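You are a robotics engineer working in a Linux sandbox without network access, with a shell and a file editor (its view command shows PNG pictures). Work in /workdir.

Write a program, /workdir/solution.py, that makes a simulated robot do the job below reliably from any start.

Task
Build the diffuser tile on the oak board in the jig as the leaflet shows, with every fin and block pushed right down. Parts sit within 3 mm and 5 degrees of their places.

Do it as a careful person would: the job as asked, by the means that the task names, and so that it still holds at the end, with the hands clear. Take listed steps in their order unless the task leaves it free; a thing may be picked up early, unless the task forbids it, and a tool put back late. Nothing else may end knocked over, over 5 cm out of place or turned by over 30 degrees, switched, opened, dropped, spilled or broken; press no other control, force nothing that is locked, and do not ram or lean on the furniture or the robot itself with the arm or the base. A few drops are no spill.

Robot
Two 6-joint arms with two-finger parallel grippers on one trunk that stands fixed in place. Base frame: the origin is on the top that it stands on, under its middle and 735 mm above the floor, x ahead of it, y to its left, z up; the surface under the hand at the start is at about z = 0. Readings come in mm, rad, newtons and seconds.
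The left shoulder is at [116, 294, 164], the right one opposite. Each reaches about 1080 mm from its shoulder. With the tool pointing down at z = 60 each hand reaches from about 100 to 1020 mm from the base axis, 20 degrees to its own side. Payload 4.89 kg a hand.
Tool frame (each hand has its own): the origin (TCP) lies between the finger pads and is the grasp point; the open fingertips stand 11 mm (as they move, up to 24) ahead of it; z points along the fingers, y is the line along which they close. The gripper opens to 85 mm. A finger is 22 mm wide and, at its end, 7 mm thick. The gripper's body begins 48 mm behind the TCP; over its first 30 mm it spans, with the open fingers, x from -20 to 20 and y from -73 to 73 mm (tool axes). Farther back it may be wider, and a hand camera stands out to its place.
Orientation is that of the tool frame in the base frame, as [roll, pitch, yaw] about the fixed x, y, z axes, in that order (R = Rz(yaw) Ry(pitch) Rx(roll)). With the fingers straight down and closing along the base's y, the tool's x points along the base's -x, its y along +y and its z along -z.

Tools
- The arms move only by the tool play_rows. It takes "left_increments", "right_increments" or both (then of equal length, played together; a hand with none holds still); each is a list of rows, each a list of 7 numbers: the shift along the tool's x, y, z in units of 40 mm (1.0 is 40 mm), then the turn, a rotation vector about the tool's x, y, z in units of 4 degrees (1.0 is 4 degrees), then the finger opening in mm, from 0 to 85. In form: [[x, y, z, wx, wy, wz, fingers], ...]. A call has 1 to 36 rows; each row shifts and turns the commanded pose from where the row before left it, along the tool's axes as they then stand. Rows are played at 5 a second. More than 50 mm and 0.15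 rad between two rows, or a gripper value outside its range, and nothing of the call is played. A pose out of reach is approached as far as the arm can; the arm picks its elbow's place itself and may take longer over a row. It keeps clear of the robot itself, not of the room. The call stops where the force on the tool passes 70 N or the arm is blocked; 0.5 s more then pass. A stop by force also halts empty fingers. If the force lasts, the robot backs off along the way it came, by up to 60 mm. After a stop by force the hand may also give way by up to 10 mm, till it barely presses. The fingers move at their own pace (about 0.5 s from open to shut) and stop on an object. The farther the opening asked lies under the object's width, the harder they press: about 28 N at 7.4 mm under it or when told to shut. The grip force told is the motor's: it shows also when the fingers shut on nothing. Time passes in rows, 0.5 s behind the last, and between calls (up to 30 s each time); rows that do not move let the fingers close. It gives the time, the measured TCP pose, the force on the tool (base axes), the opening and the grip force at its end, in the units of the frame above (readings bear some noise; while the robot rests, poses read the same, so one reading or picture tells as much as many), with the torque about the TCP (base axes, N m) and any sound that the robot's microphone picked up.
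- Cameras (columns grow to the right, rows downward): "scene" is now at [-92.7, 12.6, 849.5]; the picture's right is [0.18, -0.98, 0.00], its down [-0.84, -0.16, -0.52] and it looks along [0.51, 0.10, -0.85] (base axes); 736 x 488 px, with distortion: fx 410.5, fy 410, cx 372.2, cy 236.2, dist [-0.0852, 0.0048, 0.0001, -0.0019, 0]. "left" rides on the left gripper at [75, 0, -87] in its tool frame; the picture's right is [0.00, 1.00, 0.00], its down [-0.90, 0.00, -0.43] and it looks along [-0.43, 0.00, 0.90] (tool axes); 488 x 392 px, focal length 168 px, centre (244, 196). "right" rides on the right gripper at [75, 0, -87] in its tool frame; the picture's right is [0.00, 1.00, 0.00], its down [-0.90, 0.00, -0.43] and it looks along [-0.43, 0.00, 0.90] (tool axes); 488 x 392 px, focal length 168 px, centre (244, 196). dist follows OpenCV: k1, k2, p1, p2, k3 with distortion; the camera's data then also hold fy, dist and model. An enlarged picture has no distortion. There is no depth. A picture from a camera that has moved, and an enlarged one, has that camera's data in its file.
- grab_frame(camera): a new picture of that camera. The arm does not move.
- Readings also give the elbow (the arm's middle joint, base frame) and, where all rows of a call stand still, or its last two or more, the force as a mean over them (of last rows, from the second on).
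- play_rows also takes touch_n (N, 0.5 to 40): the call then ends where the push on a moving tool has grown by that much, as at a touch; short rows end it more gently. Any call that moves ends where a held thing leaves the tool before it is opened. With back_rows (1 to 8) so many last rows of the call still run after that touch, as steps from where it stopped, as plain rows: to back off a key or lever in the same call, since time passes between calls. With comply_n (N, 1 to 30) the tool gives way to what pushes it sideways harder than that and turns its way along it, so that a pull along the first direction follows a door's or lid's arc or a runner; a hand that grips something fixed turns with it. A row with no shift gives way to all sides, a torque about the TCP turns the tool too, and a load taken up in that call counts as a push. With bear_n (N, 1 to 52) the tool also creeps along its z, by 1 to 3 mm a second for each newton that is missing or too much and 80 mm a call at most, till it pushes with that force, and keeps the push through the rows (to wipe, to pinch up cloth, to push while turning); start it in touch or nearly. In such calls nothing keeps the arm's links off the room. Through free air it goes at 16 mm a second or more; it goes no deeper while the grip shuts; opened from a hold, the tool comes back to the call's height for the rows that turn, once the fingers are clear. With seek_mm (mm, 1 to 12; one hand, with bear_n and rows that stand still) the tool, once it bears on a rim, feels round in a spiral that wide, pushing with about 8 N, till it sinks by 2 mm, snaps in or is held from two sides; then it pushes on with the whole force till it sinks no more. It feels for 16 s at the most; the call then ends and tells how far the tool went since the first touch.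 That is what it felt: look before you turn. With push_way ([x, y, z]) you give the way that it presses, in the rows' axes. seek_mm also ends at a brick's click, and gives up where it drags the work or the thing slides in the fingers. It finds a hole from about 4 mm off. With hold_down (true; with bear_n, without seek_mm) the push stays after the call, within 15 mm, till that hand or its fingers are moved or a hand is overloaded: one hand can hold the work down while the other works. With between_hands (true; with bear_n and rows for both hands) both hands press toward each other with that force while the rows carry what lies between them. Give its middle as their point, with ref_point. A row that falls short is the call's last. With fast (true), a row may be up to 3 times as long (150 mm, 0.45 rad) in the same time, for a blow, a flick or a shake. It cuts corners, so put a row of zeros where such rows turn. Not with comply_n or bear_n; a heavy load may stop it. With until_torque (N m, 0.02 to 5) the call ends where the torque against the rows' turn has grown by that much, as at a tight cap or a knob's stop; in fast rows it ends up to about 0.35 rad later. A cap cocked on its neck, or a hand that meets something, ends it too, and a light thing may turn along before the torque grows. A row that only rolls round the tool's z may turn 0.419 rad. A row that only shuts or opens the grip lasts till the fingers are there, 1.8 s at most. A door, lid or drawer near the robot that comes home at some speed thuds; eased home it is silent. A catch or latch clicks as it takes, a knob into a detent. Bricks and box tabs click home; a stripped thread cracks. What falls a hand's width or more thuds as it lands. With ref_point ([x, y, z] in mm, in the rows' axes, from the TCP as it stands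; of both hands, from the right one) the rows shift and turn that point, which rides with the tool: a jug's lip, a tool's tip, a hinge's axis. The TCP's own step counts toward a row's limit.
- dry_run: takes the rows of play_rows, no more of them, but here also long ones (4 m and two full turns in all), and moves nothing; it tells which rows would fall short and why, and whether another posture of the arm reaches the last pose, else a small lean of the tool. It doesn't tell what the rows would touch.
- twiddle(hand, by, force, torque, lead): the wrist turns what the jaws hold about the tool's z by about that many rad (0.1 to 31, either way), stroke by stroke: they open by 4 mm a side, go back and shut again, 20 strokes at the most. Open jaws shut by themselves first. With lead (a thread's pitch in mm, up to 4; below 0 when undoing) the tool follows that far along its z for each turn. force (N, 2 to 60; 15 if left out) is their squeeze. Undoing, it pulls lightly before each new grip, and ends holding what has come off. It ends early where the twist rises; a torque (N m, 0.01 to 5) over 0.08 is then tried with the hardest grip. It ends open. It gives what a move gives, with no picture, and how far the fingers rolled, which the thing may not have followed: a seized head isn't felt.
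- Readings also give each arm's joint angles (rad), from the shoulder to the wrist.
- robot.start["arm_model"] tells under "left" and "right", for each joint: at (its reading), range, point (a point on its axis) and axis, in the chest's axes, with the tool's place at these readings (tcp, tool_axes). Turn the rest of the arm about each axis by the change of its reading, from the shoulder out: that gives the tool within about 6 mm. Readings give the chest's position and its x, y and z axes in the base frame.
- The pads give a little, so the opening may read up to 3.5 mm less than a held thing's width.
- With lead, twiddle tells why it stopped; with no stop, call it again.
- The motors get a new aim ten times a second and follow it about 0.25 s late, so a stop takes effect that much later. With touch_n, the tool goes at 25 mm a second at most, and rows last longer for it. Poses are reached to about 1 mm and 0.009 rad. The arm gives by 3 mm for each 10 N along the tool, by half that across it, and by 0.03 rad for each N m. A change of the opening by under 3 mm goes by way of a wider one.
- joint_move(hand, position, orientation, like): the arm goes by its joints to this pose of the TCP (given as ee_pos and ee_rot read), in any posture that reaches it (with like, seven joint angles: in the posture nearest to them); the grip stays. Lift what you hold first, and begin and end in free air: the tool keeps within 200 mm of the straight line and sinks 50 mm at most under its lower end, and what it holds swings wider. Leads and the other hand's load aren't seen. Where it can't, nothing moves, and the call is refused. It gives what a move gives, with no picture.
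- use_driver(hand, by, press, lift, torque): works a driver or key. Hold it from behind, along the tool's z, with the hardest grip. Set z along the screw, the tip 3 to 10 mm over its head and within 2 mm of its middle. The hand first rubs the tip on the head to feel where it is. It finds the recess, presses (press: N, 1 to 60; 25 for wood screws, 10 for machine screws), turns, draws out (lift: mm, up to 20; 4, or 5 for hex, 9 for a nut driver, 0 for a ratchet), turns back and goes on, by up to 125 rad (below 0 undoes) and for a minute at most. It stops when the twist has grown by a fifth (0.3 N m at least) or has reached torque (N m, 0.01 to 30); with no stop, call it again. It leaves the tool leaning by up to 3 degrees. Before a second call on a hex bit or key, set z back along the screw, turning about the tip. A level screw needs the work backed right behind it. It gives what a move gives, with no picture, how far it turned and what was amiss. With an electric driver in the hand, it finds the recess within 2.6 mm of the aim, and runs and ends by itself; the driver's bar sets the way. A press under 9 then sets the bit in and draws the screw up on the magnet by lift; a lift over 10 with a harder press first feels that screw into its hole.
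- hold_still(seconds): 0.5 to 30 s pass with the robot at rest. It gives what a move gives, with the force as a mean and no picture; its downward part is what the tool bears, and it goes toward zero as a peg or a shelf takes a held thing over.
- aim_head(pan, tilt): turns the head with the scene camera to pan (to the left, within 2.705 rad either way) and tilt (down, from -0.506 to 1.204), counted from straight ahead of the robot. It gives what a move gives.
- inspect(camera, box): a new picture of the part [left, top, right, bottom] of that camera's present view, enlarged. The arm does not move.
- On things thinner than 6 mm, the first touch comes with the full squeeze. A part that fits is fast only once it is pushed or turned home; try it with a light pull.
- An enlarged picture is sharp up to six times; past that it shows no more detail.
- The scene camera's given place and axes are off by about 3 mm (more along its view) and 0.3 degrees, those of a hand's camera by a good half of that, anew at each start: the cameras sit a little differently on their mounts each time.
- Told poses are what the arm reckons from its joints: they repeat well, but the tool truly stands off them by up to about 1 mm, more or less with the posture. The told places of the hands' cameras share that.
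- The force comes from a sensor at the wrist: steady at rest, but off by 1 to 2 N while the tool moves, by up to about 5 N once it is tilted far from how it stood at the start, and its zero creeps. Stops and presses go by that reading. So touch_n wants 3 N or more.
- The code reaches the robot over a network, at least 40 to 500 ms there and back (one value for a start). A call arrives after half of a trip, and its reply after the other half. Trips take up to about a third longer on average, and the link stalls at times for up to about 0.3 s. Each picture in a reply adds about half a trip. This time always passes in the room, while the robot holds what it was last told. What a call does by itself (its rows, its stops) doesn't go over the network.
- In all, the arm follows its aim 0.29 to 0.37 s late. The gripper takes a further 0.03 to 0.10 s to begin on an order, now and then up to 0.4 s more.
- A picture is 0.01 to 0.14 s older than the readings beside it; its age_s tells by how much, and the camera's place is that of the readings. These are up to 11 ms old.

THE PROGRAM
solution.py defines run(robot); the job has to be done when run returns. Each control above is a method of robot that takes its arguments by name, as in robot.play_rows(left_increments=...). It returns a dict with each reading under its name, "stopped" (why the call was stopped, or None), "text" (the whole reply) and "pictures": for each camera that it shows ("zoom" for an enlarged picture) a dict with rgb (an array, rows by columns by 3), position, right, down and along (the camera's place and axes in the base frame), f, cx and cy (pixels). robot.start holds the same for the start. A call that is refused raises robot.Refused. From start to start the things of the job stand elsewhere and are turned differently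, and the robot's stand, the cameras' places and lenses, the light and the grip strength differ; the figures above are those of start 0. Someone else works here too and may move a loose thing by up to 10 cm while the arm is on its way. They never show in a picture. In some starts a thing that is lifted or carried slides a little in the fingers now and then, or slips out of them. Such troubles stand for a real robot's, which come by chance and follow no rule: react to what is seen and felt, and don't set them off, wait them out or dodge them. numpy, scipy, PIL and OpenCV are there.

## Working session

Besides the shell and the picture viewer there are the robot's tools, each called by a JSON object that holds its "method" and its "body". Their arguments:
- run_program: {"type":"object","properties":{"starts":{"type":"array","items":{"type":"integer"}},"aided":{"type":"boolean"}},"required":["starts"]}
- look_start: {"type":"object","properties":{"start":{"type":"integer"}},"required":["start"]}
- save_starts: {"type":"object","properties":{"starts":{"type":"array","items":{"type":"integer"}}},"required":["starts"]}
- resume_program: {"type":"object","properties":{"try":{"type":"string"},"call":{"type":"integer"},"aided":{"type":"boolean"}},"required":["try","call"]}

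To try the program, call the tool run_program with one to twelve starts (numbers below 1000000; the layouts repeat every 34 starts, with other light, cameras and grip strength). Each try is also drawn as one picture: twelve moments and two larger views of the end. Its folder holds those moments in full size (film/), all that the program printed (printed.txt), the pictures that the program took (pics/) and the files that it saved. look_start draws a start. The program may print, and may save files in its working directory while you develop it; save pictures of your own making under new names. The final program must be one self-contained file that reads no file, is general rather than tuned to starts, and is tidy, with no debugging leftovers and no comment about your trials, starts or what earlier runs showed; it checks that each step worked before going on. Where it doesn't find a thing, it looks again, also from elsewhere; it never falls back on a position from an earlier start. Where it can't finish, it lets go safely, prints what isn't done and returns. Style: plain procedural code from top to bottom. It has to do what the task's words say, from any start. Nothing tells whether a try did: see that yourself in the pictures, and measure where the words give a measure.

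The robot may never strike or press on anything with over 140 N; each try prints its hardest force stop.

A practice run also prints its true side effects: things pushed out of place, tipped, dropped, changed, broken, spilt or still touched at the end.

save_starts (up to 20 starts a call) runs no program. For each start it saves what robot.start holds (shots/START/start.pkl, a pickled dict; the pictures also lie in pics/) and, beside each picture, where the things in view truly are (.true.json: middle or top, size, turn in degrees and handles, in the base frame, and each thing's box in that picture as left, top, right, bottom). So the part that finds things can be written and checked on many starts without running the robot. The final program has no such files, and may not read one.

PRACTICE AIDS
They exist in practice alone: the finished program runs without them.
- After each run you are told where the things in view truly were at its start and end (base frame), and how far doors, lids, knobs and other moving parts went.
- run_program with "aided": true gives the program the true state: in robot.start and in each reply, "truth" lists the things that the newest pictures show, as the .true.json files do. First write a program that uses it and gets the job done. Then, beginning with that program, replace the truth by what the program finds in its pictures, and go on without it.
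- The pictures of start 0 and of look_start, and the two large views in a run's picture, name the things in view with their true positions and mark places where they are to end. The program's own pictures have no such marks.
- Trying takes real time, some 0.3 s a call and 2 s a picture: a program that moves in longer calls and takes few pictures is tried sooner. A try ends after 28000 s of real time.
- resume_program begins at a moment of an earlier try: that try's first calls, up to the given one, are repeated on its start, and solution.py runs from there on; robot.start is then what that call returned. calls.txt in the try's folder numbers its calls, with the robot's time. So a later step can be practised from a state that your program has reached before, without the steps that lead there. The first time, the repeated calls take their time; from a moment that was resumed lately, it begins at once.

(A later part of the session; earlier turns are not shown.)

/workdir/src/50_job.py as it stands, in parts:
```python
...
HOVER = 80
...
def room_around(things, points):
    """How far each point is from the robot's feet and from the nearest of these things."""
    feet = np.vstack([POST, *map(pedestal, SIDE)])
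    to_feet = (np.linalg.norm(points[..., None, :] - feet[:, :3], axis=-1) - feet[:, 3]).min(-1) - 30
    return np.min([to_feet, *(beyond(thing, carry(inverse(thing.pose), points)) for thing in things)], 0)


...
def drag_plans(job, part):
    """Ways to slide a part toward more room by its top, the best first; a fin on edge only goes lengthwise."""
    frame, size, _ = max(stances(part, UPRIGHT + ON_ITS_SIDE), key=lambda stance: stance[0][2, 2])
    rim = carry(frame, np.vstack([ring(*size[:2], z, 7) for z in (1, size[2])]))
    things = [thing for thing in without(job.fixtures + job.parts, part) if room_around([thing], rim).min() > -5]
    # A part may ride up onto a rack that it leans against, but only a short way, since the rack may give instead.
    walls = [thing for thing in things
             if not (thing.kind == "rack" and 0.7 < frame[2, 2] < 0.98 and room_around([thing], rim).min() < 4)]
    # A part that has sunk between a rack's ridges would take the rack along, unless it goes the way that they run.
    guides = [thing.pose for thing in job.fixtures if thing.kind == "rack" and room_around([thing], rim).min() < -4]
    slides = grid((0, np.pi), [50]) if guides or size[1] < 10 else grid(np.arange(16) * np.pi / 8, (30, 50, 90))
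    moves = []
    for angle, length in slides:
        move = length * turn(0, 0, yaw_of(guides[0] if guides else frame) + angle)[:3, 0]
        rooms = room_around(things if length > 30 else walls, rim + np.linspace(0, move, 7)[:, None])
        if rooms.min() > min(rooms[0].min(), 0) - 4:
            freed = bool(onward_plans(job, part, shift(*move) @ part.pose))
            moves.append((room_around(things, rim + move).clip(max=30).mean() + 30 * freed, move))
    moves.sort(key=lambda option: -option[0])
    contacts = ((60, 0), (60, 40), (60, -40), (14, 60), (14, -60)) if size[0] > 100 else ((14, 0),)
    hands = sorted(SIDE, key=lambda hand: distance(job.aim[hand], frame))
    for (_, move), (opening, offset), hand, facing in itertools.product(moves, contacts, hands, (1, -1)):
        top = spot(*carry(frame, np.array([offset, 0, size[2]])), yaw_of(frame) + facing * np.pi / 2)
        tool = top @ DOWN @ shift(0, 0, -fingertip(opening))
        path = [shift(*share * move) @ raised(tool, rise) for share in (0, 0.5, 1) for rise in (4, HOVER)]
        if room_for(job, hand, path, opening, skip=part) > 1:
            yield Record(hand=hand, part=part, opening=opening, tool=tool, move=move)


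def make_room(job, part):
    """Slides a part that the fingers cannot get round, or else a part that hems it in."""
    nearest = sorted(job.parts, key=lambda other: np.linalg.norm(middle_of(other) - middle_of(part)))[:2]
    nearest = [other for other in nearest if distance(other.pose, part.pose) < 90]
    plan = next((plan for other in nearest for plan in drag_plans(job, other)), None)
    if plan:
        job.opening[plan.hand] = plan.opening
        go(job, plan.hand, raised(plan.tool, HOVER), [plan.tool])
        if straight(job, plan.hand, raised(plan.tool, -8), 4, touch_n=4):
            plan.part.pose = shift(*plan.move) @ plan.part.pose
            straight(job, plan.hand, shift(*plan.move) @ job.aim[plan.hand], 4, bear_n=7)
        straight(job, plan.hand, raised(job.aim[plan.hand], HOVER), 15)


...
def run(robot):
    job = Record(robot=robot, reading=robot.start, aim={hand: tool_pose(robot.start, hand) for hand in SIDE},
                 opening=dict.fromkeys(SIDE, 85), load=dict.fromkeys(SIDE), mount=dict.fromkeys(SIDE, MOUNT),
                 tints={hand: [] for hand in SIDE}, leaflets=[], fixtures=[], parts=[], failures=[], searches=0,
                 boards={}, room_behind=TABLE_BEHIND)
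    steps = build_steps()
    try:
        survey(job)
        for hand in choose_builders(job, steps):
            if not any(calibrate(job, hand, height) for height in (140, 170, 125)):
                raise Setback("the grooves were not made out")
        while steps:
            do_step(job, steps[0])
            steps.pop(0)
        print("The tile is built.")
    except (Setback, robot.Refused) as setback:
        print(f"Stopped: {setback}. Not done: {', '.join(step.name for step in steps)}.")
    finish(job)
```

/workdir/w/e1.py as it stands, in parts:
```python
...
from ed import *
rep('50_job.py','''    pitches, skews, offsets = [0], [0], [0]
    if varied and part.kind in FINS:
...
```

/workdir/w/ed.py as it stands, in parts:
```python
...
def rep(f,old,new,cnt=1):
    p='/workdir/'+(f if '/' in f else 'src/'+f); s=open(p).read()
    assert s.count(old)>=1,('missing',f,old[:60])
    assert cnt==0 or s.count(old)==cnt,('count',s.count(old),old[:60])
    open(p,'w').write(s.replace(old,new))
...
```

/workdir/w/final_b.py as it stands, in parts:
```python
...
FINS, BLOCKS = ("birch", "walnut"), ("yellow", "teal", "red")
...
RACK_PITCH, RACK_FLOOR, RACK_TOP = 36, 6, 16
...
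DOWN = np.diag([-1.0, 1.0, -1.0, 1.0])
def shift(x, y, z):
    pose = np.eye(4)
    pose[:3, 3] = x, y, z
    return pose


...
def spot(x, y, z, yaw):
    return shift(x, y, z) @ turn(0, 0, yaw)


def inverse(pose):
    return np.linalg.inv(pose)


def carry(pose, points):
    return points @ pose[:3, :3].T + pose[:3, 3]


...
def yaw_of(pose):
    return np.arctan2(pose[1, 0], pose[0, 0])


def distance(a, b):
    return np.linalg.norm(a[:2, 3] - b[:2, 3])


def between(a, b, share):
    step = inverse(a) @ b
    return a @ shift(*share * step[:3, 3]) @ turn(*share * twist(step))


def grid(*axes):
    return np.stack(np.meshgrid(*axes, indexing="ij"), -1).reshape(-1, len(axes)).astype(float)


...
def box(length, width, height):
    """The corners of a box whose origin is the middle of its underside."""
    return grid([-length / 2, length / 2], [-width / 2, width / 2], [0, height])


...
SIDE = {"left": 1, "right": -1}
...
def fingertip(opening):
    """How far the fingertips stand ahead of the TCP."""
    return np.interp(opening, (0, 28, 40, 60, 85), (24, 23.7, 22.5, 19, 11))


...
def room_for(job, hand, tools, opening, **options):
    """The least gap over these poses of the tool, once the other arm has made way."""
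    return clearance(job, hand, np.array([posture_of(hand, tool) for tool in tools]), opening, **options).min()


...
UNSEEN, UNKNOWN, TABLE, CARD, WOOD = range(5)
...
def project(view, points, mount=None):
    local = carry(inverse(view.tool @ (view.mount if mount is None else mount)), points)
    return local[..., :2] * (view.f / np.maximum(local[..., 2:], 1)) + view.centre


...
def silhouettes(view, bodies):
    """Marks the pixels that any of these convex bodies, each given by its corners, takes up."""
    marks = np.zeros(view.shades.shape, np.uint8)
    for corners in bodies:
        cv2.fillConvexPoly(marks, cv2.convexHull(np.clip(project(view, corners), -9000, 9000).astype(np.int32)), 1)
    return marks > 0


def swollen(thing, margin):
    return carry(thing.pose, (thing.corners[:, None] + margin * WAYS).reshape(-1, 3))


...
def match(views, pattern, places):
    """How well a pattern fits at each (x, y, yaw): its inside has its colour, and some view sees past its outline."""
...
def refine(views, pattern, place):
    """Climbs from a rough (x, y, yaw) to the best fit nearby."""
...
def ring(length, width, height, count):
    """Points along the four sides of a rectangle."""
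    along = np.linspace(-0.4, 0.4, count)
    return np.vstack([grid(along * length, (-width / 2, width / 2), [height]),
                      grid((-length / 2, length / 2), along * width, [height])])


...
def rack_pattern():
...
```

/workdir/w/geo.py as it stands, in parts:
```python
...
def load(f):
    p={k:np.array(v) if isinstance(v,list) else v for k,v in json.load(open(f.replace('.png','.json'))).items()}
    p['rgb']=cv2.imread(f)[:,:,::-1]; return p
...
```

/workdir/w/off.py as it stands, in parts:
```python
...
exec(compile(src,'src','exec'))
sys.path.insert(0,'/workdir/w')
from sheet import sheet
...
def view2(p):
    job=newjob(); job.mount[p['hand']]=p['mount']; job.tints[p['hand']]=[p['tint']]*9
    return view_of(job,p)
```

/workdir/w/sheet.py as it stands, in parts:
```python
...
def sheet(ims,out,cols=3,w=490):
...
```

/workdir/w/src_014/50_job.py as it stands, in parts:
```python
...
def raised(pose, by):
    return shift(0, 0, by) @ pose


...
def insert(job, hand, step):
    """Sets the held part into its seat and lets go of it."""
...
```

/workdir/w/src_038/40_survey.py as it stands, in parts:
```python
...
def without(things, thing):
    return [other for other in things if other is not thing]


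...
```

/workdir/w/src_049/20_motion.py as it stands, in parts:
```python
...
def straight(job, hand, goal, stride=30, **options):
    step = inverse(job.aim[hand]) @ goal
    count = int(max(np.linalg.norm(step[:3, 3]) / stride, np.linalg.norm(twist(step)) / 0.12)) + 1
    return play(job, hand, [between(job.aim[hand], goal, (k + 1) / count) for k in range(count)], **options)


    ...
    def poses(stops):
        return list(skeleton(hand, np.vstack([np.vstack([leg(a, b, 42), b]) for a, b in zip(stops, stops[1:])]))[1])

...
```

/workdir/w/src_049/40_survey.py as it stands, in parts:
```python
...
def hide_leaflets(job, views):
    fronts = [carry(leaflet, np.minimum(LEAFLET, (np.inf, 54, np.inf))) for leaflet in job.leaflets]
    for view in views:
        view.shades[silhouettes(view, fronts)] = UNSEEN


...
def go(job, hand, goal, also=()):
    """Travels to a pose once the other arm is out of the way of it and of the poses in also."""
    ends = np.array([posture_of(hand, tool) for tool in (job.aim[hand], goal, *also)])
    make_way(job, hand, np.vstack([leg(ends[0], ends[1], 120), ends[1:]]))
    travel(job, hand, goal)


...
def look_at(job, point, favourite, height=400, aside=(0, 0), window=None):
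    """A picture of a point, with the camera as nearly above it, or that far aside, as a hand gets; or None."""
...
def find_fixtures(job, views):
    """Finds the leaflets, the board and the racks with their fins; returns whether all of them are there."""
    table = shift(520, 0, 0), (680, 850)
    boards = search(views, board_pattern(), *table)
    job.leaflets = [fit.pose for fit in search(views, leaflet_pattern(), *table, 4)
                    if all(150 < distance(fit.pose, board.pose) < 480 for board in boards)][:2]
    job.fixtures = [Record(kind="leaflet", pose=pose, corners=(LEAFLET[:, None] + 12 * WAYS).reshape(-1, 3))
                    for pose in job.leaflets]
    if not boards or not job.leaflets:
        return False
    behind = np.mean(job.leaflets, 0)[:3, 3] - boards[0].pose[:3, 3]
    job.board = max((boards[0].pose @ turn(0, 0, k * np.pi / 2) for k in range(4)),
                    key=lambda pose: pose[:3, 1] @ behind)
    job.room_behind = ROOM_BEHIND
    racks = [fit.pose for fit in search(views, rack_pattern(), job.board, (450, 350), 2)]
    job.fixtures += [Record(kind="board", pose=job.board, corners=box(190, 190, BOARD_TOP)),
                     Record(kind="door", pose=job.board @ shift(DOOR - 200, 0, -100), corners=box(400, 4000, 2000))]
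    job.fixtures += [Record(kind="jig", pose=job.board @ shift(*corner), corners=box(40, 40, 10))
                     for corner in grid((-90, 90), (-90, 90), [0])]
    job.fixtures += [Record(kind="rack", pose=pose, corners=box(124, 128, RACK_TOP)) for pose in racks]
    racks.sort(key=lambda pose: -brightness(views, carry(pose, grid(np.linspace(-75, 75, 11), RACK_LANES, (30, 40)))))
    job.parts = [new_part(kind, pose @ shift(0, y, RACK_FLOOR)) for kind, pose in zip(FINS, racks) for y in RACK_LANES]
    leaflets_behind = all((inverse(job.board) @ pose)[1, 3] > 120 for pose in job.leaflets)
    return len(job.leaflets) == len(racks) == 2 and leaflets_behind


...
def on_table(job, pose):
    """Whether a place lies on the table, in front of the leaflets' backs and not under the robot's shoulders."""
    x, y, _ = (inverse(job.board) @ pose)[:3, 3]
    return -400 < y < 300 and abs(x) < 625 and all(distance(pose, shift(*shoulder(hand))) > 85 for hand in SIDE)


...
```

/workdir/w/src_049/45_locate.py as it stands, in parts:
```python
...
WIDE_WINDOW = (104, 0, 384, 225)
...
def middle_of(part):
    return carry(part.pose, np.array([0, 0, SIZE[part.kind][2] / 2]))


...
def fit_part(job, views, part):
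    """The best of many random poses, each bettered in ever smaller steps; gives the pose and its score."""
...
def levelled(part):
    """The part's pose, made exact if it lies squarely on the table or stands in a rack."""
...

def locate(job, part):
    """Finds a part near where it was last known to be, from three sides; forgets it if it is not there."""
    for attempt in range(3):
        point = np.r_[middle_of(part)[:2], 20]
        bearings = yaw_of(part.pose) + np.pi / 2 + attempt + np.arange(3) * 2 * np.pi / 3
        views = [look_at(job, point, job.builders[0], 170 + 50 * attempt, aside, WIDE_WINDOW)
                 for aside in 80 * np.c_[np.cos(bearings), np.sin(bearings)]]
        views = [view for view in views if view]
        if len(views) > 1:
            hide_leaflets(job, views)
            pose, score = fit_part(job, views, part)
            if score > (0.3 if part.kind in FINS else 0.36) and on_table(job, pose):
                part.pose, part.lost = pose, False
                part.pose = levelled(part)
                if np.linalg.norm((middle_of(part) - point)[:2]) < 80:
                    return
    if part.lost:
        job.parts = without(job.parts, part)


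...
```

```bash
cd /workdir && sed -n 1,150p src/45_locate.py; sed -n '/^def survey/,/^def [a-z_]*(.*):$/p' src/40_survey.py; cat w/dev.py | head -80
```

```text
# ---------------------------------------------------------------- finding a part that may lie any way up

WIDE_WINDOW = (104, 0, 384, 225)
SLOT_WIDTH, SLOT_DEPTH = 6.6, 20


def middle_of(part):
    return carry(part.pose, np.array([0, 0, SIZE[part.kind][2] / 2]))


def block_marks(half):
    """Points on a block's edges, with their axis and the normals beside them; on its faces, with normal and area."""
    edges, faces, unit = [], [], np.eye(3)
    for (a, b, c), s, t in itertools.product(((0, 1, 2), (1, 2, 0), (2, 0, 1)), (-1, 1), (-1, 1)):
        corner = s * unit[b] + t * unit[c]
        edges += [(half * (share * unit[a] + corner), a, s * unit[b], t * unit[c]) for share in (-0.6, 0, 0.6)]
        faces += [(half * (side * unit[a] + 0.7 * corner), side * unit[a], half[b] * half[c]) for side in (-1, 1)]
    return edges, faces, grid(*np.outer(half - 3, (-1, 0, 1)))


def fin_marks(half, up):
    """The same for a fin whose slots open toward up."""
    edges, faces, unit = [], [], np.eye(3)
    for side in (unit[1], -unit[1]):
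        plain, slotted = side * half - up * half, side * half + up * half
        edges += [(plain + x * unit[0], 0, side, -up) for x in (-76, -52, -20, 20, 52, 76)]
        edges += [(slotted + x * unit[0], 0, side, up) for x in (-78, -56, -38, 0, 38, 56, 78)]
        for way in (unit[0], -unit[0]):
            wall = slotted + way * SLOT_WIDTH / 2 - up * SLOT_DEPTH / 2
            edges += [((side + way + share * up) * half, 2, side, way) for share in (-0.7, -0.25, 0.25, 0.7)]
            edges += [(wall + x * unit[0], 2, side, side) for x in LANES]
        faces += [((side + share * up) * half + x * unit[0], side, half[0] * half[2] / 2.5)
                  for x in (-79, -47, 0, 47, 79) for share in (-0.75, 0.75)]
    faces += [(way * half + x * unit[0], way, half[0] * half[1]) for x in (-79, -47, 47, 79) for way in (up, -up)]
    return edges, faces, grid((-77, -55, -39, -8, 8, 39, 55, 77), (-2, 2), (-13, 13))


def marks_on(kind):
    """Points about a part's middle by which it is told: on its edges, just outside them, on its faces, and inside."""
    half, up = np.array(SIZE[kind]) / 2, np.array([0, 0, 1 if kind == "birch" else -1])
    edges, faces, inner = block_marks(half) if kind in BLOCKS else fin_marks(half, up)
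    points, axes, normals, others = (np.array(column) for column in zip(*edges))
    spots, facing, areas = (np.array(column) for column in zip(*faces))
    all_normals = np.vstack([normals, facing])
    return Record(points=np.vstack([points, points + 3 * (normals + others), spots]), axes=axes, others=others,
                  normals=all_normals, depths=(np.vstack([points, spots]) * all_normals).sum(1),
                  areas=areas / (4 * np.prod(np.sort(half)[1:])), inner=inner, half=half)


def unexplained(job, view, kind, part=None):
    """Pixels that have this kind's colour, and those of them that no other known thing accounts for."""
    if kind in FINS:
        own = np.isin(view.shades, (WOOD, SHADE["yellow"], SHADE["red"]))
        alike = [thing for thing in job.fixtures + job.parts if thing.kind not in ("door", "teal")]
    else:
        own = wood_as_yellow(job, view).shades == SHADE[kind]
        alike = [thing for thing in job.fixtures + job.parts if thing.kind == kind]
    return own, own & ~silhouettes(view, [swollen(thing, 5) for thing in without(alike, part)])


def evidence(job, view, part):
    """Adds to a view how far each pixel is from an edge in each of eight directions, and what its colour says."""
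    picture = cv2.GaussianBlur(np.sqrt(view.rgb.astype(np.float32) + 4), (0, 0), 1.1)
    across, down = (cv2.Sobel(picture, cv2.CV_32F, dx, 1 - dx) for dx in (1, 0))
    strongest = np.hypot(across, down).argmax(2)[..., None]
    across, down = (np.take_along_axis(slope, strongest, 2)[..., 0] for slope in (across, down))
    lines = (cv2.Canny((100 * across).astype(np.int16), (100 * down).astype(np.int16), 80, 150, L2gradient=True) > 0)
    lines &= view.shades != UNSEEN
    direction = np.arctan2(across, -down)
    blanks = [~lines | (np.cos(2 * direction - k * np.pi / 4) < 0.75) for k in range(8)]
    view.gaps = [cv2.distanceTransform(np.uint8(blank), cv2.DIST_L2, 3) for blank in blanks]
    own, fresh = unexplained(job, view, part.kind, part)
    others = without(job.fixtures + job.parts, part)
    fins = silhouettes(view, [swollen(thing, 1) for thing in others if thing.kind in FINS])
    colour = np.select([fresh, own | (view.shades <= UNKNOWN), fins & (view.shades == WOOD)], [1.0, 0.0, -0.2], -1.5)
    view.colour = np.pad(cv2.GaussianBlur(colour, (0, 0), 1.5), 1)


def height_map(job, part, middle, rack):
    """A function that gives the top of the known things under points near middle, with racks taken to be that high."""
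    heights = np.zeros((600, 600), np.float32)
    for thing in without(job.fixtures + job.parts, part):
        if thing.kind not in ("leaflet", "door"):
            corners = carry(thing.pose, box(124, 128, rack) if thing.kind == "rack" else thing.corners)
            hull = cv2.convexHull((corners[:, 1::-1] - middle[1::-1] + 300).round().astype(np.int32))
            heights = np.maximum(heights, cv2.fillConvexPoly(np.zeros_like(heights), hull, corners[:, 2].max()))

    def under(points):
        cells = np.clip(points[..., :2] - middle[:2] + 300.5, 0, 599).astype(int)
        return heights[cells[..., 0], cells[..., 1]]

    return under


def pose_scores(views, marks, turns, middles, heights, supports):
    """How well each pose's edges and colour fit the views, less what it sinks into things or floats."""
    inner = marks.inner @ turns.transpose(0, 2, 1) + middles[:, None]
    scores = (-0.1 * np.clip(heights(inner) - inner[..., 2], 0, 10).mean(1)
              - 0.01 * np.clip((inner[..., 2] - supports(inner)).min(1) - 9, 0, 20))
    count = len(marks.axes)
    for view in views:
        camera = inverse(view.tool @ view.mount)
        axes, centres = (camera[:3, :3] @ turns).transpose(0, 2, 1), carry(camera, middles)
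        local = marks.points @ axes + centres[:, None]
        rays = local[..., :2] / local[..., 2:]
        pixels = np.clip(rays * view.f + view.centre + 1.5, 0, np.array(view.colour.shape[::-1]) - 1).astype(int)
        columns, rows = pixels[..., 0], pixels[..., 1]
        eye = -np.einsum("nij,nj->ni", axes, centres)
        facing = eye @ marks.normals.T - marks.depths
        facing_too = eye @ marks.others.T - (marks.points[:count] * marks.others).sum(1)
        shown = np.add(facing[:, :count] > 0, facing_too > 0, dtype=int)
        along = axes[:, marks.axes, :2] - rays[:, :count] * axes[:, marks.axes, 2:]
        direction = np.round(np.arctan2(along[..., 1], along[..., 0]) * 8 / np.pi).astype(int) % 8
        colour = view.colour[rows[:, count:], columns[:, count:]]
        on_edges = view.nearness[direction, rows[:, :count], columns[:, :count]] * (shown > 0)
        spilling = np.maximum(colour[:, :count], 0) * (shown == 1)
        on_colour = (colour[:, count:] * np.maximum(facing[:, count:], 0)) @ marks.areas / np.linalg.norm(eye, axis=1)
        scores += ((on_edges - 0.7 * spilling).mean(1) / 0.7 + 0.3 * on_colour) / len(views)
    return scores


def resting_poses(part, marks, supports, count, chance):
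    """Random turns and middles in which the part might have come to rest near its pose."""
    def sometimes(share, values):
        return values * (chance.random(count) < share)

    quarter = chance.choice((-1, 0, 1), count) * np.pi / 2
    spread = (0.6, 0.15) if part.kind in FINS else (0.5, 0.5)
    yaw = yaw_of(part.pose) + chance.normal(0, 0.15, count) + sometimes(0.5, chance.uniform(-np.pi, np.pi, count))
    pitch = sometimes(0.4, chance.normal(0, spread[1], count))
    roll = quarter + sometimes(0.5, chance.normal(0, spread[0], count))
    turns = Rotation.from_euler("ZYX", np.c_[yaw, pitch, roll]).as_matrix()
    middles = middle_of(part) + chance.normal(0, 1, (count, 3)) * chance.choice((25, 60), (count, 1))
    feet = middles + (turns @ (chance.uniform(-1, 1, (count, 3, 1)) * marks.half[:, None]))[..., 0]
    middles[:, 2] = supports(feet) + np.abs(turns[:, 2]) @ marks.half
    return turns, middles


def fit_part(job, views, part):
    """The best of many random poses, each bettered in ever smaller steps; gives the pose and its score."""
    chance, marks, flip = np.random.default_rng(0), marks_on(part.kind), np.pi if part.kind in FINS else np.pi / 2
    heights, supports = (height_map(job, part, middle_of(part), rack) for rack in (RACK_FLOOR, RACK_TOP))
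    turns, middles = resting_poses(part, marks, supports, 90000, chance)
    for view in views:
        evidence(job, view, part)
    for keep, stride, blur in ((600, 4, 8), (200, 3, 6), (60, 2, 4), (20, 1.2, 3), (8, 0.6, 2.5), (4, 0.3, 2.5)):
        for view in views:
            near = [np.exp(-np.minimum(gap / blur, 9) ** 2) for gap in view.gaps]
            near = [(each - cv2.blur(each, (41, 41)) - 0.1) * (view.shades != UNSEEN) for each in near]
            view.nearness = np.array([np.pad(each, 1) for each in near])
def survey(job):
    views = look_around(job)
    search_table(job, views)
    for point in carry(job.board, grid((-400, 0, 400), [-20], [0])):
        views += filter(None, [look_at(job, point, "left" if point[1] > -60 else "right")])
    search_table(job, views)
    hide_leaflets(job, views)
    job.views = views
    find_blocks(job, views, job.board, (780, 480), (4, 7))


def calibrate(job, hand, height):


# ======== development logger ========
import pickle, traceback, time, re
np.set_printoptions(precision=1, suppress=True, linewidth=200)
LOG, PICS, LIMIT, INJECT = [], [], 1500, 0.2
def log(job, *a):
    LOG.append(f"[{job.robot.n:3d} {job.reading['time']:6.1f}] " + ' '.join(str(x) for x in a))
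class Spy:
    def __init__(s, robot): s.robot = robot; s.start = robot.start; s.Refused = robot.Refused; s.n = 0; s.truth = None; s.pic = None; s.drop = None; s.dice = np.random.default_rng(int(abs(robot.start['left_ee_pos'][0] * 1000 + robot.start['pictures'].get('scene', {'f': 1})['f'] * 100)))
    def __getattr__(s, name):
        def call(**kw):
            s.n += 1
            if s.n > LIMIT: raise RuntimeError('dev call limit')
            if s.drop and name == 'play_rows':
                key, size, phase, share = s.drop; rows = kw.get(key)
                if rows and rows[0][6] > size: s.drop = None
                elif rows and (phase == 'lift' or (phase == 'travel' and len(rows) > 6 and 'touch_n' not in kw) or (phase == 'down' and len(rows) <= 3 and rows[0][2] > 0.2) or 'touch_n' in kw):
                    k = int(share * len(rows) * (0.3 if 'touch_n' in kw else 1)); s.drop = None; s.n += 1
                    r = s.robot.play_rows(**{**kw, key: rows[:k] + [rows[k][:6] + [size + 12]] + [[0] * 6 + [size + 12]]})
                    r = dict(s.robot.play_rows(**{key: [[0] * 6 + [rows[0][6]]] * 3}), stopped='injected drop'); s.truth = r.get('truth', s.truth)
                    LOG.append(f"[{s.n:3d} {r['time']:6.1f}] INJECT {phase} {share:.2f} at {r[key[:-10] + 'ee_pos']} w {r[key[:-10] + 'width']}")
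                    return r
            r = getattr(s.robot, name)(**kw); s.truth = r.get('truth', s.truth)
            if r.get('pictures'): s.pic = list(r['pictures'].values())[-1]
            return r
        return call
def xyy(T): return f"({T[0,3]:.1f},{T[1,3]:.1f},{T[2,3]:.1f},{np.degrees(yaw_of(T)):.1f})"
def true_of(job, kind, p):
    c = [t for t in job.robot.truth or [] if kind in t['name']]
    return min(c, key=lambda t: np.linalg.norm(np.array(t['centre']) - p)) if c else None
def held_truth(job, hand):
    load = job.load[hand]
    if not load: return ''
    T = tool_pose(job.reading, hand); k = load.part.kind
    c = carry(T @ load.pose, np.array([0, 0, SIZE[k][2] / 2])); t = true_of(job, k, c)
    return '' if not t else f"true-held {(np.array(t['centre']) - c) @ T[:3,:3]} tilt {t.get('tilt')} z{t['foot_top_z']}"
def wrap(name, after):
    f = globals()[name]
    def g(job, *a, **kw):
        try: r = f(job, *a, **kw)
        except Setback as e:
            if 'slipped' in str(e): STATES[job.robot.n] = snapshot(job)
            if not hasattr(e, 'told'): e.told = 1; log(job, 'SETBACK in', name, e, [ (h, xyy(job.aim[h]), job.reading[h + '_width']) for h in SIDE if job.aim[h][2,3] < 500])
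            raise
        m = after(job, r, *a, **kw)
        if m: log(job, name, m)
        return r
    globals()[name] = g
def _look(job, r, hand, window=None):
    PICS.append(dict(job.robot.pic, rgb=cv2.imencode('.jpg', r.rgb[:, :, ::-1], [1, 96])[1], hand=hand, n=job.robot.n, window=window, mount=job.mount[hand], truth=job.robot.truth, tint=np.median(job.tints[hand] or [np.ones(3)], 0),
        load=job.load[hand] and (job.load[hand].part.kind, job.load[hand].pose), r={k: v for k, v in job.reading.items() if k not in ('pictures', 'text', 'truth', 'arm_model')}))
def parts_report(job, parts):
    o = []
    for p in parts:
        c = carry(p.pose, np.array([0, 0, SIZE[p.kind][2] / 2])); t = true_of(job, p.kind, c); q = 180 if p.kind in FINS else 90
        o.append(p.kind[0] + xyy(p.pose) + (f" err{c - t['centre']} {(np.degrees(yaw_of(p.pose)) - t['yaw'] + q / 2) % q - q / 2:.0f}" if t else ''))
    return ' | '.join(o)
import zlib, copy
STATES, FITS = {}, []
def snapshot(job):
    j = Record(**{k: v for k, v in vars(job).items() if k not in ('robot', 'views', 'reading')})
    return pickle.dumps(j)
def _grasp(job, r, plan):
    STATES[job.robot.n] = snapshot(job)
    return f"{plan.hand[0]} {plan.part.kind} {plan.size} {xyy(plan.tool)} tilt {np.degrees(np.arccos(min(1,-plan.tool[2,2]))):.0f} open {plan.opening} gap {plan.gap:.0f} w {job.reading[plan.hand + '_width']} {'RELAY' if plan.rest is not None else ''}"
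def _survey(job, r):
    STATES['views'] = zlib.compress(pickle.dumps([Record(**{k: v for k, v in vars(w).items() if k != 'rgb'}) for w in job.views]))
    return f"board {xyy(job.board)} leaf {[xyy(l) for l in job.leaflets]} " + ' '.join(p.kind[0] + xyy(p.pose) for p in job.parts[::4][:2] + job.parts[8:])
def _fit(job, r, views, part):
    c = carry(r[0], np.array([0, 0, SIZE[part.kind][2] / 2])); t = true_of(job, part.kind, c)
    FITS.append(dict(state=snapshot(job), index=[k for k, p in enumerate(job.parts) if p is part][0], pics=list(range(len(PICS) - len(views), len(PICS))), pose=r[0], score=r[1], truth=job.robot.truth))
    return f"#{len(PICS)-1} {part.kind} score {r[1]:.2f} mid {c} yaw {np.degrees(yaw_of(r[0])):.0f} tilt {np.degrees(np.arccos(r[0][2,2])):.0f} TRUE {t and (t['centre'], t['yaw'], t['tilt'])}"
wrap('look', _look)
wrap('play', lambda job, r, hand, tools, **kw: (f"{hand[0]} {xyy(job.aim[hand])} {'touch' if r else ''} {held_truth(job, hand)}" + (' SEEK ' + ' / '.join(l[:150] for l in job.reading['text'].split(chr(10)) if not re.match('(left|right)(_| joints)|chest|time', l)) if 'seek_mm' in kw else '') if job.load[hand] and (job.robot.truth or 'seek_mm' in kw) else None))
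def _fingers(job, r, hand, opening):
    s = job.robot; w = job.reading[hand + '_width']
    if INJECT and opening < w - 3 and not job.load[OTHER[hand]] and s.dice.random() < INJECT * (1 if len(job.fixtures) != getattr(s, 'last', 0) else 0.1):
        s.last = len(job.fixtures); s.drop = (hand + '_increments', float(w), s.dice.choice(['lift', 'travel', 'down', 'push'], p=[.25, .45, .2, .1]), s.dice.random())
wrap('set_fingers', _fingers)
```

```bash
cd /workdir && sed -n 100,150p src/30_vision.py; sed -n '/^def rack_pattern/,/^$/p;/^def ring/,/^$/p;/^def hide_leaflets/,/^$/p' src/30_vision.py src/40_survey.py src/00_head.py; sed -n '/^def look_for/,$p' src/45_locate.py; sed -n '/^def clearance/,$p' src/10_arm.py; sed -n '80,$p' w/dev.py
```

```text
def refine(views, pattern, place):
    """Climbs from a rough (x, y, yaw) to the best fit nearby."""
    steps = grid(*[np.arange(-2, 3)] * 3) * (1, 1, 1 / np.abs(pattern.around[:, :2]).max())
    for stride in pattern.stride * np.array([0.5, 0.35, 0.2, 0.1, 0.05]):
        places = place + steps * stride
        scores = match(views, pattern, places)
        coarse = stride > 0.3 * pattern.stride
        place = places[scores.argmax()] if coarse else places[scores > scores.max() - 2e-3].mean(0)
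    return Record(score=scores.max(), pose=spot(place[0], place[1], 0, place[2]))


def search(views, pattern, middle, extent, count=1):
    """The best separate fits of a pattern within extent (x, y) either way of a pose, the best first."""
    places = carry(middle, grid(*[np.arange(-half, half + 1, pattern.stride) for half in extent], [0])) * (1, 1, 0)
    probes = ring(3 * pattern.stride, 3 * pattern.stride, pattern.inside[:, 2].mean(), 2)
    core = shades_at(views, places[:, None] + probes)
    places = places[np.isin(core, pattern.shades).sum((0, 2)) > 0.12 * (core != UNSEEN).sum((0, 2))]
    turns = np.arange(0, pattern.symmetry, 1.2 * pattern.stride / np.abs(pattern.around[:, :2]).max())
    scores = np.concatenate([match(views, pattern, places + (0, 0, yaw)) for yaw in turns])
    places = np.vstack([places + (0, 0, yaw) for yaw in turns])
    fits = []
    while len(fits) < 4 + 4 * count and np.any(scores > 0.05):
        rough = places[scores.argmax()]
        fits.append(refine(views, pattern, rough))
        alike = np.cos((places[:, 2] - rough[2]) * 2 * np.pi / pattern.symmetry) > 0
        scores[alike & (np.hypot(*(places - rough)[:, :2].T) < pattern.apart / 2)] = 0
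    kept = []
    for fit in sorted(fits, key=lambda fit: -fit.score):
        if fit.score > pattern.least and all(distance(fit.pose, other.pose) > pattern.apart for other in kept):
            kept.append(fit)
    return kept[:count]


def ring(length, width, height, count):
    """Points along the four sides of a rectangle."""
    along = np.linspace(-0.4, 0.4, count)
    return np.vstack([grid(along * length, (-width / 2, width / 2), [height]),
                      grid((-length / 2, length / 2), along * width, [height])])


def leaflet_pattern():
    def on_card(across, up):
        x, share = grid(across, up).T
        return np.c_[x, -97 + 151 * share, 265 * share]

    up = np.linspace(0.1, 0.95, 6)
    inside = np.vstack([ring(400, 175, 1, 5), on_card((-200, 200), up),
                        on_card(np.linspace(-160, 160, 7), (0.05, 0.85, 0.95))])
    around = np.vstack([ring(445, 220, 0, 6), on_card((-222, 222), up),
                        on_card(np.linspace(-190, 190, 7), (1.05, 1.2))])
def ring(length, width, height, count):
    """Points along the four sides of a rectangle."""
    along = np.linspace(-0.4, 0.4, count)
    return np.vstack([grid(along * length, (-width / 2, width / 2), [height]),
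                      grid((-length / 2, length / 2), along * width, [height])])

def rack_pattern():
    inside = np.vstack([grid((-78, -60, -40, 0, 40, 60, 78), RACK_LANES, [36]),
                        grid((-45, 0, 45), (-36, 0, 36), [RACK_FLOOR])])
    around = np.vstack([grid((-75, 75), (-72, -36, 0, 36, 72), (25, 42)), grid((-92, 92), RACK_LANES, [36]),
                        grid((-45, -15, 15, 45), (-76, 76), [10])])
    return Record(inside=inside, around=around, shades=[WOOD, SHADE["yellow"], SHADE["red"]], stride=8, symmetry=np.pi,
                  apart=140, least=0.62)

def hide_leaflets(job, views):
    fronts = [carry(leaflet, np.minimum(LEAFLET, (np.inf, 54, np.inf))) for leaflet in job.leaflets]
    for view in views:
        view.shades[silhouettes(view, fronts)] = UNSEEN

def look_for(job, kind):
    """Looks over the next stretch of the table for a missing part."""
    y, x = grid((-60, -240), (0, -300, 300, -550, 550))[job.searches % 10]
    hand = job.builders[0] if job.searches // 10 % 2 == 0 else OTHER[job.builders[0]]
    job.searches += 1
    view = look_at(job, carry(job.board, np.array([x, y, 0])), hand, 330)
    if view is None:
        return
    hide_leaflets(job, [view])
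    if kind in BLOCKS:
        find_blocks(job, [view], job.board @ shift(x, y, 0), (330, 330), (3, 6))
    camera = view.tool @ view.mount
    _, _, blobs, centres = cv2.connectedComponentsWithStats(np.uint8(unexplained(job, view, kind)[1]))
    for k in np.argsort(-blobs[1:, cv2.CC_STAT_AREA])[:3] + 1:
        ray = camera[:3, :3] @ np.r_[(centres[k] - view.centre) / view.f, 1]
        place = spot(*(camera[:3, 3] + ray * (15 - camera[2, 3]) / ray[2])[:2], 0, 0)
        if blobs[k, cv2.CC_STAT_AREA] > 100 and ray[2] < -0.6 and on_table(job, place):
            job.parts.append(new_part(kind, place))
            job.parts[-1].lost = True
            return


def clearance(job, hand, postures, opening, load=None, skip=None, berth=None):
    """The least gap around the arm in each posture, up to AMPLE; the other arm counts only if it is given a berth."""
    centres, radii, spare = arm_balls(hand, postures, opening, load)
    gaps = np.minimum(np.minimum(centres[..., 2], centres[..., 0] + job.room_behind) - radii, AMPLE)
    all_radii = np.broadcast_to(radii, gaps.shape)
    for thing in job.fixtures + job.parts:
        if thing is not skip and not (load and thing is load.part):
            local = carry(inverse(thing.pose), centres)
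            near = (np.abs(local) < np.abs(thing.corners).max(0) + radii[:, None] + AMPLE).all(-1)
            gaps[near] = np.minimum(gaps[near], beyond(thing, local[near]) - all_radii[near])
    robot, own = np.vstack([POST, pedestal(OTHER[hand]) + (0, 0, 0, 22)]), pedestal(hand)
    if berth:
        robot = np.vstack([robot, standing_balls(job, OTHER[hand]) + (0, 0, 0, berth)])
    hand_part = centres[:, LINK_BALLS - 2:], radii[LINK_BALLS - 2:]
    return np.min([gaps.min(1), 250 * spare, ball_gaps(centres, radii, robot[:, :3], robot[:, 3]),
                   ball_gaps(*hand_part, own[:, :3], own[:, 3] + 10),
                   ball_gaps(*hand_part, centres[:, :TRUNK_BALLS], radii[:TRUNK_BALLS] + 10)], 0)


def room_for(job, hand, tools, opening, **options):
    """The least gap over these poses of the tool, once the other arm has made way."""
    return clearance(job, hand, np.array([posture_of(hand, tool) for tool in tools]), opening, **options).min()


wrap('set_fingers', _fingers)
wrap('rub', lambda job, r, hand, along: f"{xyy(job.aim[hand])}")
wrap('jiggle', lambda job, r, hand, proud: f'{proud:.1f} {xyy(job.aim[hand])}')
PERTURB = 0
def _perturb(job, r, plan):
    s = job.robot
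    for p in job.parts:
        if p.seen_from is job.aim[plan.hand] and getattr(s, 'shifted', 0) != len(job.fixtures) and s.dice.random() < PERTURB:
            d = s.dice.choice([-1, 1]) * s.dice.uniform(1.5, 4); p.pose = shift(*d * job.aim[plan.hand][:3, 0] * (1, 1, 0)) @ p.pose; s.shifted = len(job.fixtures)
            return f"PERTURB {d:.1f}"
wrap('look_closely', _perturb)
wrap('survey', _survey)
wrap('calibrate', lambda job, r, hand, height: f"{hand} {r} board {xyy(job.boards.get(hand, job.board))} mount {job.mount[hand][:3,3]}")
wrap('look_closely', lambda job, r, plan: f"#{len(PICS)-1} {plan.hand[0]} " + (parts_report(job, [p for p in job.parts if p.seen_from is job.aim[plan.hand]]) or 'NOT SEEN ' + plan.part.kind + xyy(plan.part.pose) + str(true_of(job, plan.part.kind, plan.part.pose[:3,3]))))
wrap('look_for', lambda job, r, kind: f"#{len(PICS)-1} {kind} " + parts_report(job, [p for p in job.parts if p.kind == kind]) + ' TRUE ' + str([(t['centre'], t['yaw'], t['tilt']) for t in job.robot.truth or [] if kind in t['name']]))
wrap('grasp', _grasp)
wrap('fit_part', _fit)
wrap('push', lambda job, r, hand, goal, force: f"left {r:.1f} f {np.array(job.reading[hand + '_ft_force'])}" if job.load[hand] else f"tips {r-7:.1f} at {force}")
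wrap('press_home', lambda job, r, hand, step, part: f"{step.name} done")
wrap('set_down', lambda job, r, hand, rest: f"{hand[0]} {xyy(rest)}")
wrap('hand_over', lambda job, r, hand: f"from {hand} {held_truth(job, OTHER[hand])}")
wrap('make_room', lambda job, r, part: parts_report(job, [p for p in job.parts if distance(p.pose, part.pose) < 90]))
for _n in ('insert_fin', 'insert_block', 'travel', 'free_hands', 'locate', 'work_toward'): wrap(_n, lambda *a, **k: None)
_run = run
ONLY = None
_do_step = do_step
def do_step(job, step):
    if ONLY and step.kind not in ONLY: raise Setback('dev stop')
    return _do_step(job, step)
def run(robot):
    spy = Spy(robot)
    try: _run(spy)
    except Exception: print(traceback.format_exc()[-900:])
    open('log.txt', 'w').write('\n'.join(LOG) + '\n'); pickle.dump(PICS, open('pics.pkl', 'wb')); pickle.dump((STATES, FITS), open('states.pkl', 'wb'))
    print('calls', spy.n, 'pics', len(PICS), LOG[-1][:12] if LOG else '')
```

```bash
cd /workdir && python3 - <<'EOF'
import sys; sys.path.insert(0,'/workdir/w')
from ed import rep
rep('45_locate.py','''def locate(job, part):
    """Finds a part near where it was last known to be, from three sides; forgets it if it is not there."""
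    for attempt in range(3):
        point = np.r_[middle_of(part)[:2], 20]
        bearings = yaw_of(part.pose) + np.pi / 2 + attempt + np.arange(3) * 2 * np.pi / 3
        views = [look_at(job, point, job.builders[0], 170 + 50 * attempt, aside, WIDE_WINDOW)
                 for aside in 80 * np.c_[np.cos(bearings), np.sin(bearings)]]
        views = [view for view in views if view]
        if len(views) > 1:
            hide_leaflets(job, views)
            pose, score = fit_part(job, views, part)
            if score > (0.3 if part.kind in FINS else 0.36) and on_table(job, pose):
                part.pose, part.lost = pose, False
                part.pose = levelled(part)
                if np.linalg.norm((middle_of(part) - point)[:2]) < 80:
                    return
''','''def views_round(job, point, bearing, height):
    """Close pictures of a point from three sides, or from as many of them as a hand gets to."""
    bearings = bearing + np.arange(3) * 2 * np.pi / 3
    views = [look_at(job, point, job.builders[0], height, aside, WIDE_WINDOW)
             for aside in 80 * np.c_[np.cos(bearings), np.sin(bearings)]]
    views = [view for view in views if view]
    hide_leaflets(job, views)
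    return views


def find_rack(job, views, rack):
    """Brings the place of a rack up to date if it has clearly moved, as a fin that is freed may take it along."""
    others = [swollen(thing, 2) for thing in without(job.fixtures + job.parts, rack)
              if thing.kind not in ("leaflet", "door")]
    views = [Record(**{**vars(view), "shades": np.where(silhouettes(view, others), UNSEEN, view.shades)})
             for view in views]
    pattern = Record(inside=np.vstack([ring(112, 116, 10, 7), ring(60, 60, 10, 3)]), around=ring(138, 142, 10, 7),
                     shades=rack_pattern().shades, stride=8)
    place = np.r_[rack.pose[:2, 3], yaw_of(rack.pose)]
    places = place + grid(*[np.arange(-112, 113, 8)] * 2, np.arange(-4, 5) * 0.12)
    fit = refine(views, pattern, places[match(views, pattern, places).argmax()])
    if fit.score > max(0.7, match(views, pattern, place[None])[0] + 0.2):
        rack.pose = fit.pose


def locate(job, part):
    """Finds a part near where it was last known to be, and any rack beside it; forgets the part if it is not there."""
    for attempt in range(3):
        point = np.r_[middle_of(part)[:2], 20]
        views = views_round(job, point, yaw_of(part.pose) + np.pi / 2 + attempt, 170 + 50 * attempt)
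        if len(views) > 1:
            pose, score = fit_part(job, views, part)
            if score > (0.3 if part.kind in FINS else 0.36) and on_table(job, pose):
                part.pose, part.lost = pose, False
                part.pose = levelled(part)
                for rack in [rack for rack in job.racks if distance(rack.pose, pose) < 200]:
                    find_rack(job, views, rack)
                if np.linalg.norm((middle_of(part) - point)[:2]) < 80:
                    return
''')
rep('40_survey.py','''    job.fixtures += [Record(kind="rack", pose=pose, corners=box(124, 128, RACK_TOP)) for pose in racks]
''','''    job.racks = [Record(kind="rack", pose=pose, home=pose, corners=box(124, 128, RACK_TOP)) for pose in racks]
    job.fixtures += job.racks
''')
rep('50_job.py','''guides = [thing.pose for thing in job.fixtures if thing.kind == "rack" and room_around([thing], rim).min() < -4]''','''guides = [rack.pose for rack in job.racks if room_around([rack], rim).min() < -4]''')
rep('50_job.py','''def make_room(job, part):''','''def drag(job, hand, opening, tool, goal):
    """Bears on a thing with the fingertips and slides it, as from one pose of the tool to another, if it is felt."""
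    job.opening[hand] = opening
    go(job, hand, raised(tool, HOVER), [tool])
    felt = straight(job, hand, raised(tool, -8), 4, touch_n=4)
    if felt:
        straight(job, hand, goal @ inverse(tool) @ job.aim[hand], 4, bear_n=7)
    straight(job, hand, raised(job.aim[hand], HOVER), 15)
    return felt


def make_room(job, part):''')
rep('50_job.py','''    if plan:
        job.opening[plan.hand] = plan.opening
        go(job, plan.hand, raised(plan.tool, HOVER), [plan.tool])
        if straight(job, plan.hand, raised(plan.tool, -8), 4, touch_n=4):
            plan.part.pose = shift(*plan.move) @ plan.part.pose
            straight(job, plan.hand, shift(*plan.move) @ job.aim[plan.hand], 4, bear_n=7)
        straight(job, plan.hand, raised(job.aim[plan.hand], HOVER), 15)
''','''    if plan and drag(job, plan.hand, plan.opening, plan.tool, shift(*plan.move) @ plan.tool):
        plan.part.pose = shift(*plan.move) @ plan.part.pose


def astray(rack):
    return distance(rack.pose, rack.home) > 20 or abs(yaw_of(inverse(rack.home) @ rack.pose)) > 0.25


def put_back(job, rack):
    """Slides an empty rack that has been pushed aside back to where it stood, and looks whether it is there."""
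    for _, hand, facing in itertools.product(range(2), job.builders + list(SIDE), (1, -1)):
        contact = spot(0, 0, RACK_TOP, facing * np.pi / 2) @ DOWN @ shift(0, 0, -fingertip(60))
        tool, goal = rack.pose @ contact, rack.home @ contact
        path = [raised(between(tool, goal, share), rise) for share in (0, 0.5, 1) for rise in (4, HOVER)]
        if astray(rack) and room_for(job, hand, path, 60, skip=rack) > 1:
            if drag(job, hand, 60, tool, goal):
                rack.pose = rack.home
            views = views_round(job, rack.pose[:3, 3], 0, 200)
            if views:
                find_rack(job, views, rack)
    if astray(rack):
        print("Not done: a rack is out of its place.")
''')
rep('50_job.py','''        print("The tile is built.")
''','''        print("The tile is built.")
        for rack in filter(astray, job.racks):
            put_back(job, rack)
''')
rep('50_job.py','''        print(f"Stopped: {setback}. Not done: {', '.join(step.name for step in steps)}.")''','''        print(f"Stopped: {setback}. Not done: {', '.join(step.name for step in steps) or 'putting a rack back'}.")''')
EOF
grep -n "astray" src/*.py | head; sed -n '/^def go(/,/^$/p' src/20_motion.py
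cat > w/t75.py <<'EOF'
exec(open('/workdir/w/off.py').read())
import os
from multiprocessing import Pool
def one(d):
    run=d.split('/')[-1]; out=[]; ims=[]
    S,F=pickle.load(open(d+'/states.pkl','rb')); P=pickle.load(open(d+'/pics.pkl','rb')); poses={}
    for k,f in enumerate(F):
        if '050_start7019' in d and k>18: break
        job=pickle.loads(f['state']); p=job.parts[f['index']]
        if f['score']<0.3: continue
        p.pose=f['pose']; p.pose=levelled(p)
        racks=[r for r in job.fixtures if r.kind=='rack']
        views=None
        for i,r in enumerate(racks):
            r.home=r.pose; r.pose=poses.get(i,r.pose)
            if distance(r.pose,p.pose)>=200: continue
            if views is None:
                views=[]
                for j in f['pics']:
                    q=dict(P[j]); q['rgb']=cv2.imdecode(q['rgb'],1)[:,:,::-1].copy(); views.append(view2(q))
                hide_leaflets(job,views)
            before=r.pose; t=time.time(); find_rack(job,views,r); poses[i]=r.pose
            if r.pose is not before:
                d_=inverse(r.home)@r.pose
                out.append(f'{run} {k} moved to {d_[:2,3]} {np.degrees(yaw_of(d_)):.0f} ({time.time()-t:.1f}s)')
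                im=views[0].rgb[:,:,::-1].copy()
                for pose,c in ((before,(0,0,255)),(r.pose,(0,255,0))):
                    cv2.polylines(im,[project(views[0],carry(pose,np.array([[62,64,14],[-62,64,14],[-62,-64,14],[62,-64,14.]]))).astype(np.int32)],True,c,1)
                ims.append((run[:3]+run[9:]+f' {k}',im))
            else: out.append(None)
    return out,ims
ds=[d for d in sorted(glob.glob('/workdir/runs/04[6-9]_start*')+glob.glob('/workdir/runs/050_start*')) if os.path.exists(d+'/states.pkl')]
with Pool(6) as pool: R=pool.map(one,ds,1)
print(sum(len(o) for o,_ in R),'checks'); [print(x) for o,_ in R for x in o if x]
sheet([i for _,ims in R for i in ims][:30],'/workdir/w/b.png',6,320)
EOF
time OMP_NUM_THREADS=1 OPENBLAS_NUM_THREADS=1 timeout 200 python3 w/t75.py
```

```text
src/20_motion.py:17:        astray = np.linalg.norm(reached[:3, 3] - batch[-1][:3, 3]) > 12
src/20_motion.py:18:        job.aim[hand] = reached if stopped or astray or "bear_n" in options else batch[-1]
src/20_motion.py:26:        if astray:
src/50_job.py:327:def astray(rack):
src/50_job.py:337:        if astray(rack) and room_for(job, hand, path, 60, skip=rack) > 1:
src/50_job.py:343:    if astray(rack):
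src/50_job.py:613:        for rack in filter(astray, job.racks):
202 checks
046_start228 0 moved to [0.5 3.8] 0 (0.5s)
047_start220 0 moved to [0.5 2.6] 0 (0.5s)
047_start220 2 moved to [4.1 0.7] 0 (0.2s)
047_start220 3 moved to [0.8 1.8] 1 (0.3s)
047_start220 4 moved to [28.3 30. ] -2 (0.4s)
047_start220 6 moved to [49.7 41.6] -1 (0.4s)
047_start220 8 moved to [48.2 44.3] -3 (0.1s)
047_start220 9 moved to [50.4 42. ] 1 (0.1s)
047_start220 13 moved to [80.6 60.1] 4 (0.3s)
047_start220 14 moved to [98.7 72.6] 3 (0.3s)
048_start7001 1 moved to [ 1.4 -2.1] 0 (0.4s)
048_start7002 0 moved to [-0.5 10.4] 1 (0.1s)
048_start7002 1 moved to [ 0.2 -1.8] 2 (0.1s)
048_start7002 2 moved to [-0.3  3.3] 1 (0.3s)
048_start7002 3 moved to [-0.5 -2. ] 1 (0.4s)
048_start7004 1 moved to [-1.8 -9.4] -1 (0.4s)
048_start7004 2 moved to [-0.7 -0.1] -1 (0.2s)
048_start7005 0 moved to [-3.  3.] -1 (0.5s)
048_start7005 2 moved to [-0.5  3.6] -1 (0.5s)
048_start7006 0 moved to [1.8 1.2] 1 (0.3s)
048_start7006 1 moved to [-2.  -8.7] -1 (0.4s)
048_start7006 2 moved to [-1.7 -0.9] -0 (0.2s)
048_start7008 0 moved to [ 2.7 -1.3] -1 (0.2s)
048_start7008 2 moved to [ 3.1 -6.8] 0 (0.2s)
048_start7010 0 moved to [ 5.2 10.8] -1 (0.5s)
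049_start7011 2 moved to [ 1.  -7.3] -1 (0.1s)
049_start7012 0 moved to [-0.8 -6.7] -0 (0.5s)
049_start7012 4 moved to [ 0.1 -1.8] 1 (0.3s)
049_start7012 8 moved to [-2.2  5.1] -0 (0.5s)
049_start7014 0 moved to [0.7 7. ] -0 (0.3s)
049_start7014 5 moved to [ 0.3 -7.1] -1 (0.4s)
049_start7015 2 moved to [-0.6  2.9] -0 (0.3s)
049_start7015 5 moved to [-1.4 -0.1] -1 (0.2s)
049_start7015 7 moved to [-1.2  5.2] 1 (0.1s)
049_start7016 10 moved to [1.7 7.9] 5 (0.5s)
049_start7017 4 moved to [-4.6 -2.1] -2 (0.5s)
049_start7018 1 moved to [-1.2  1.6] -0 (0.2s)
049_start7018 3 moved to [ 1.4 -3.1] -0 (0.2s)
049_start7018 7 moved to [ -0.6 -10.4] -1 (0.4s)
049_start7018 9 moved to [ 0.9 -5.2] 3 (0.5s)
049_start7019 0 moved to [-1.7  2.4] -0 (0.2s)
049_start7019 8 moved to [-40.1  65.2] 14 (0.1s)
049_start7020 3 moved to [ 2.1 -4.7] -0 (0.5s)
049_start7020 5 moved to [-2.6  5.6] -2 (0.5s)
050_start7012 0 moved to [ 0.3 -7.6] 1 (0.5s)
050_start7012 1 moved to [  1.9 -16.3] 7 (0.5s)
050_start7012 2 moved to [ 0.2 -7.6] -0 (0.5s)
050_start7012 5 moved to [-3.8  4.3] -1 (0.4s)
050_start7012 6 moved to [-2.4  6.9] -2 (0.4s)
050_start7012 7 moved to [-4.  -1.1] 1 (0.3s)
050_start7019 0 moved to [ 2.5 -2. ] -1 (0.1s)
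050_start7019 15 moved to [75.4  5.6] 4 (0.2s)
050_start7019 17 moved to [76.4 -6.5] -2 (0.4s)
050_start7019 18 moved to [ 81.9 -12.2] -11 (0.3s)
050_start7022 0 moved to [ 2.6 -2.2] -1 (0.5s)
050_start7022 5 moved to [-2.1  2. ] -0 (0.2s)
050_start7022 9 moved to [17.5  3.7] -3 (0.2s)
050_start7022 10 moved to [17.6 -7.3] -2 (0.1s)
050_start7022 11 moved to [-10.6 -10.7] 1 (0.2s)
050_start7022 12 moved to [ 14.5 -11.7] -5 (0.1s)
050_start7022 13 moved to [  3.  -13.1] -6 (0.1s)
050_start7022 14 moved to [ 12.8 -11.9] 3 (0.1s)
050_start7022 18 moved to [38.1 -9.8] -0 (0.1s)
050_start7023 1 moved to [-0.3 -8. ] -0 (0.1s)
050_start7024 0 moved to [-1.1 -6.5] 1 (0.1s)
050_start7024 3 moved to [-0.1  4.3] 0 (0.4s)
050_start7026 1 moved to [ -0.1 -48.6] 1 (0.2s)
050_start7026 2 moved to [0.  9.8] 0 (0.1s)
050_start7026 3 moved to [-1.5  1. ] -0 (0.1s)
real	0m17.981s
user	0m31.928s
sys	0m2.683s
```

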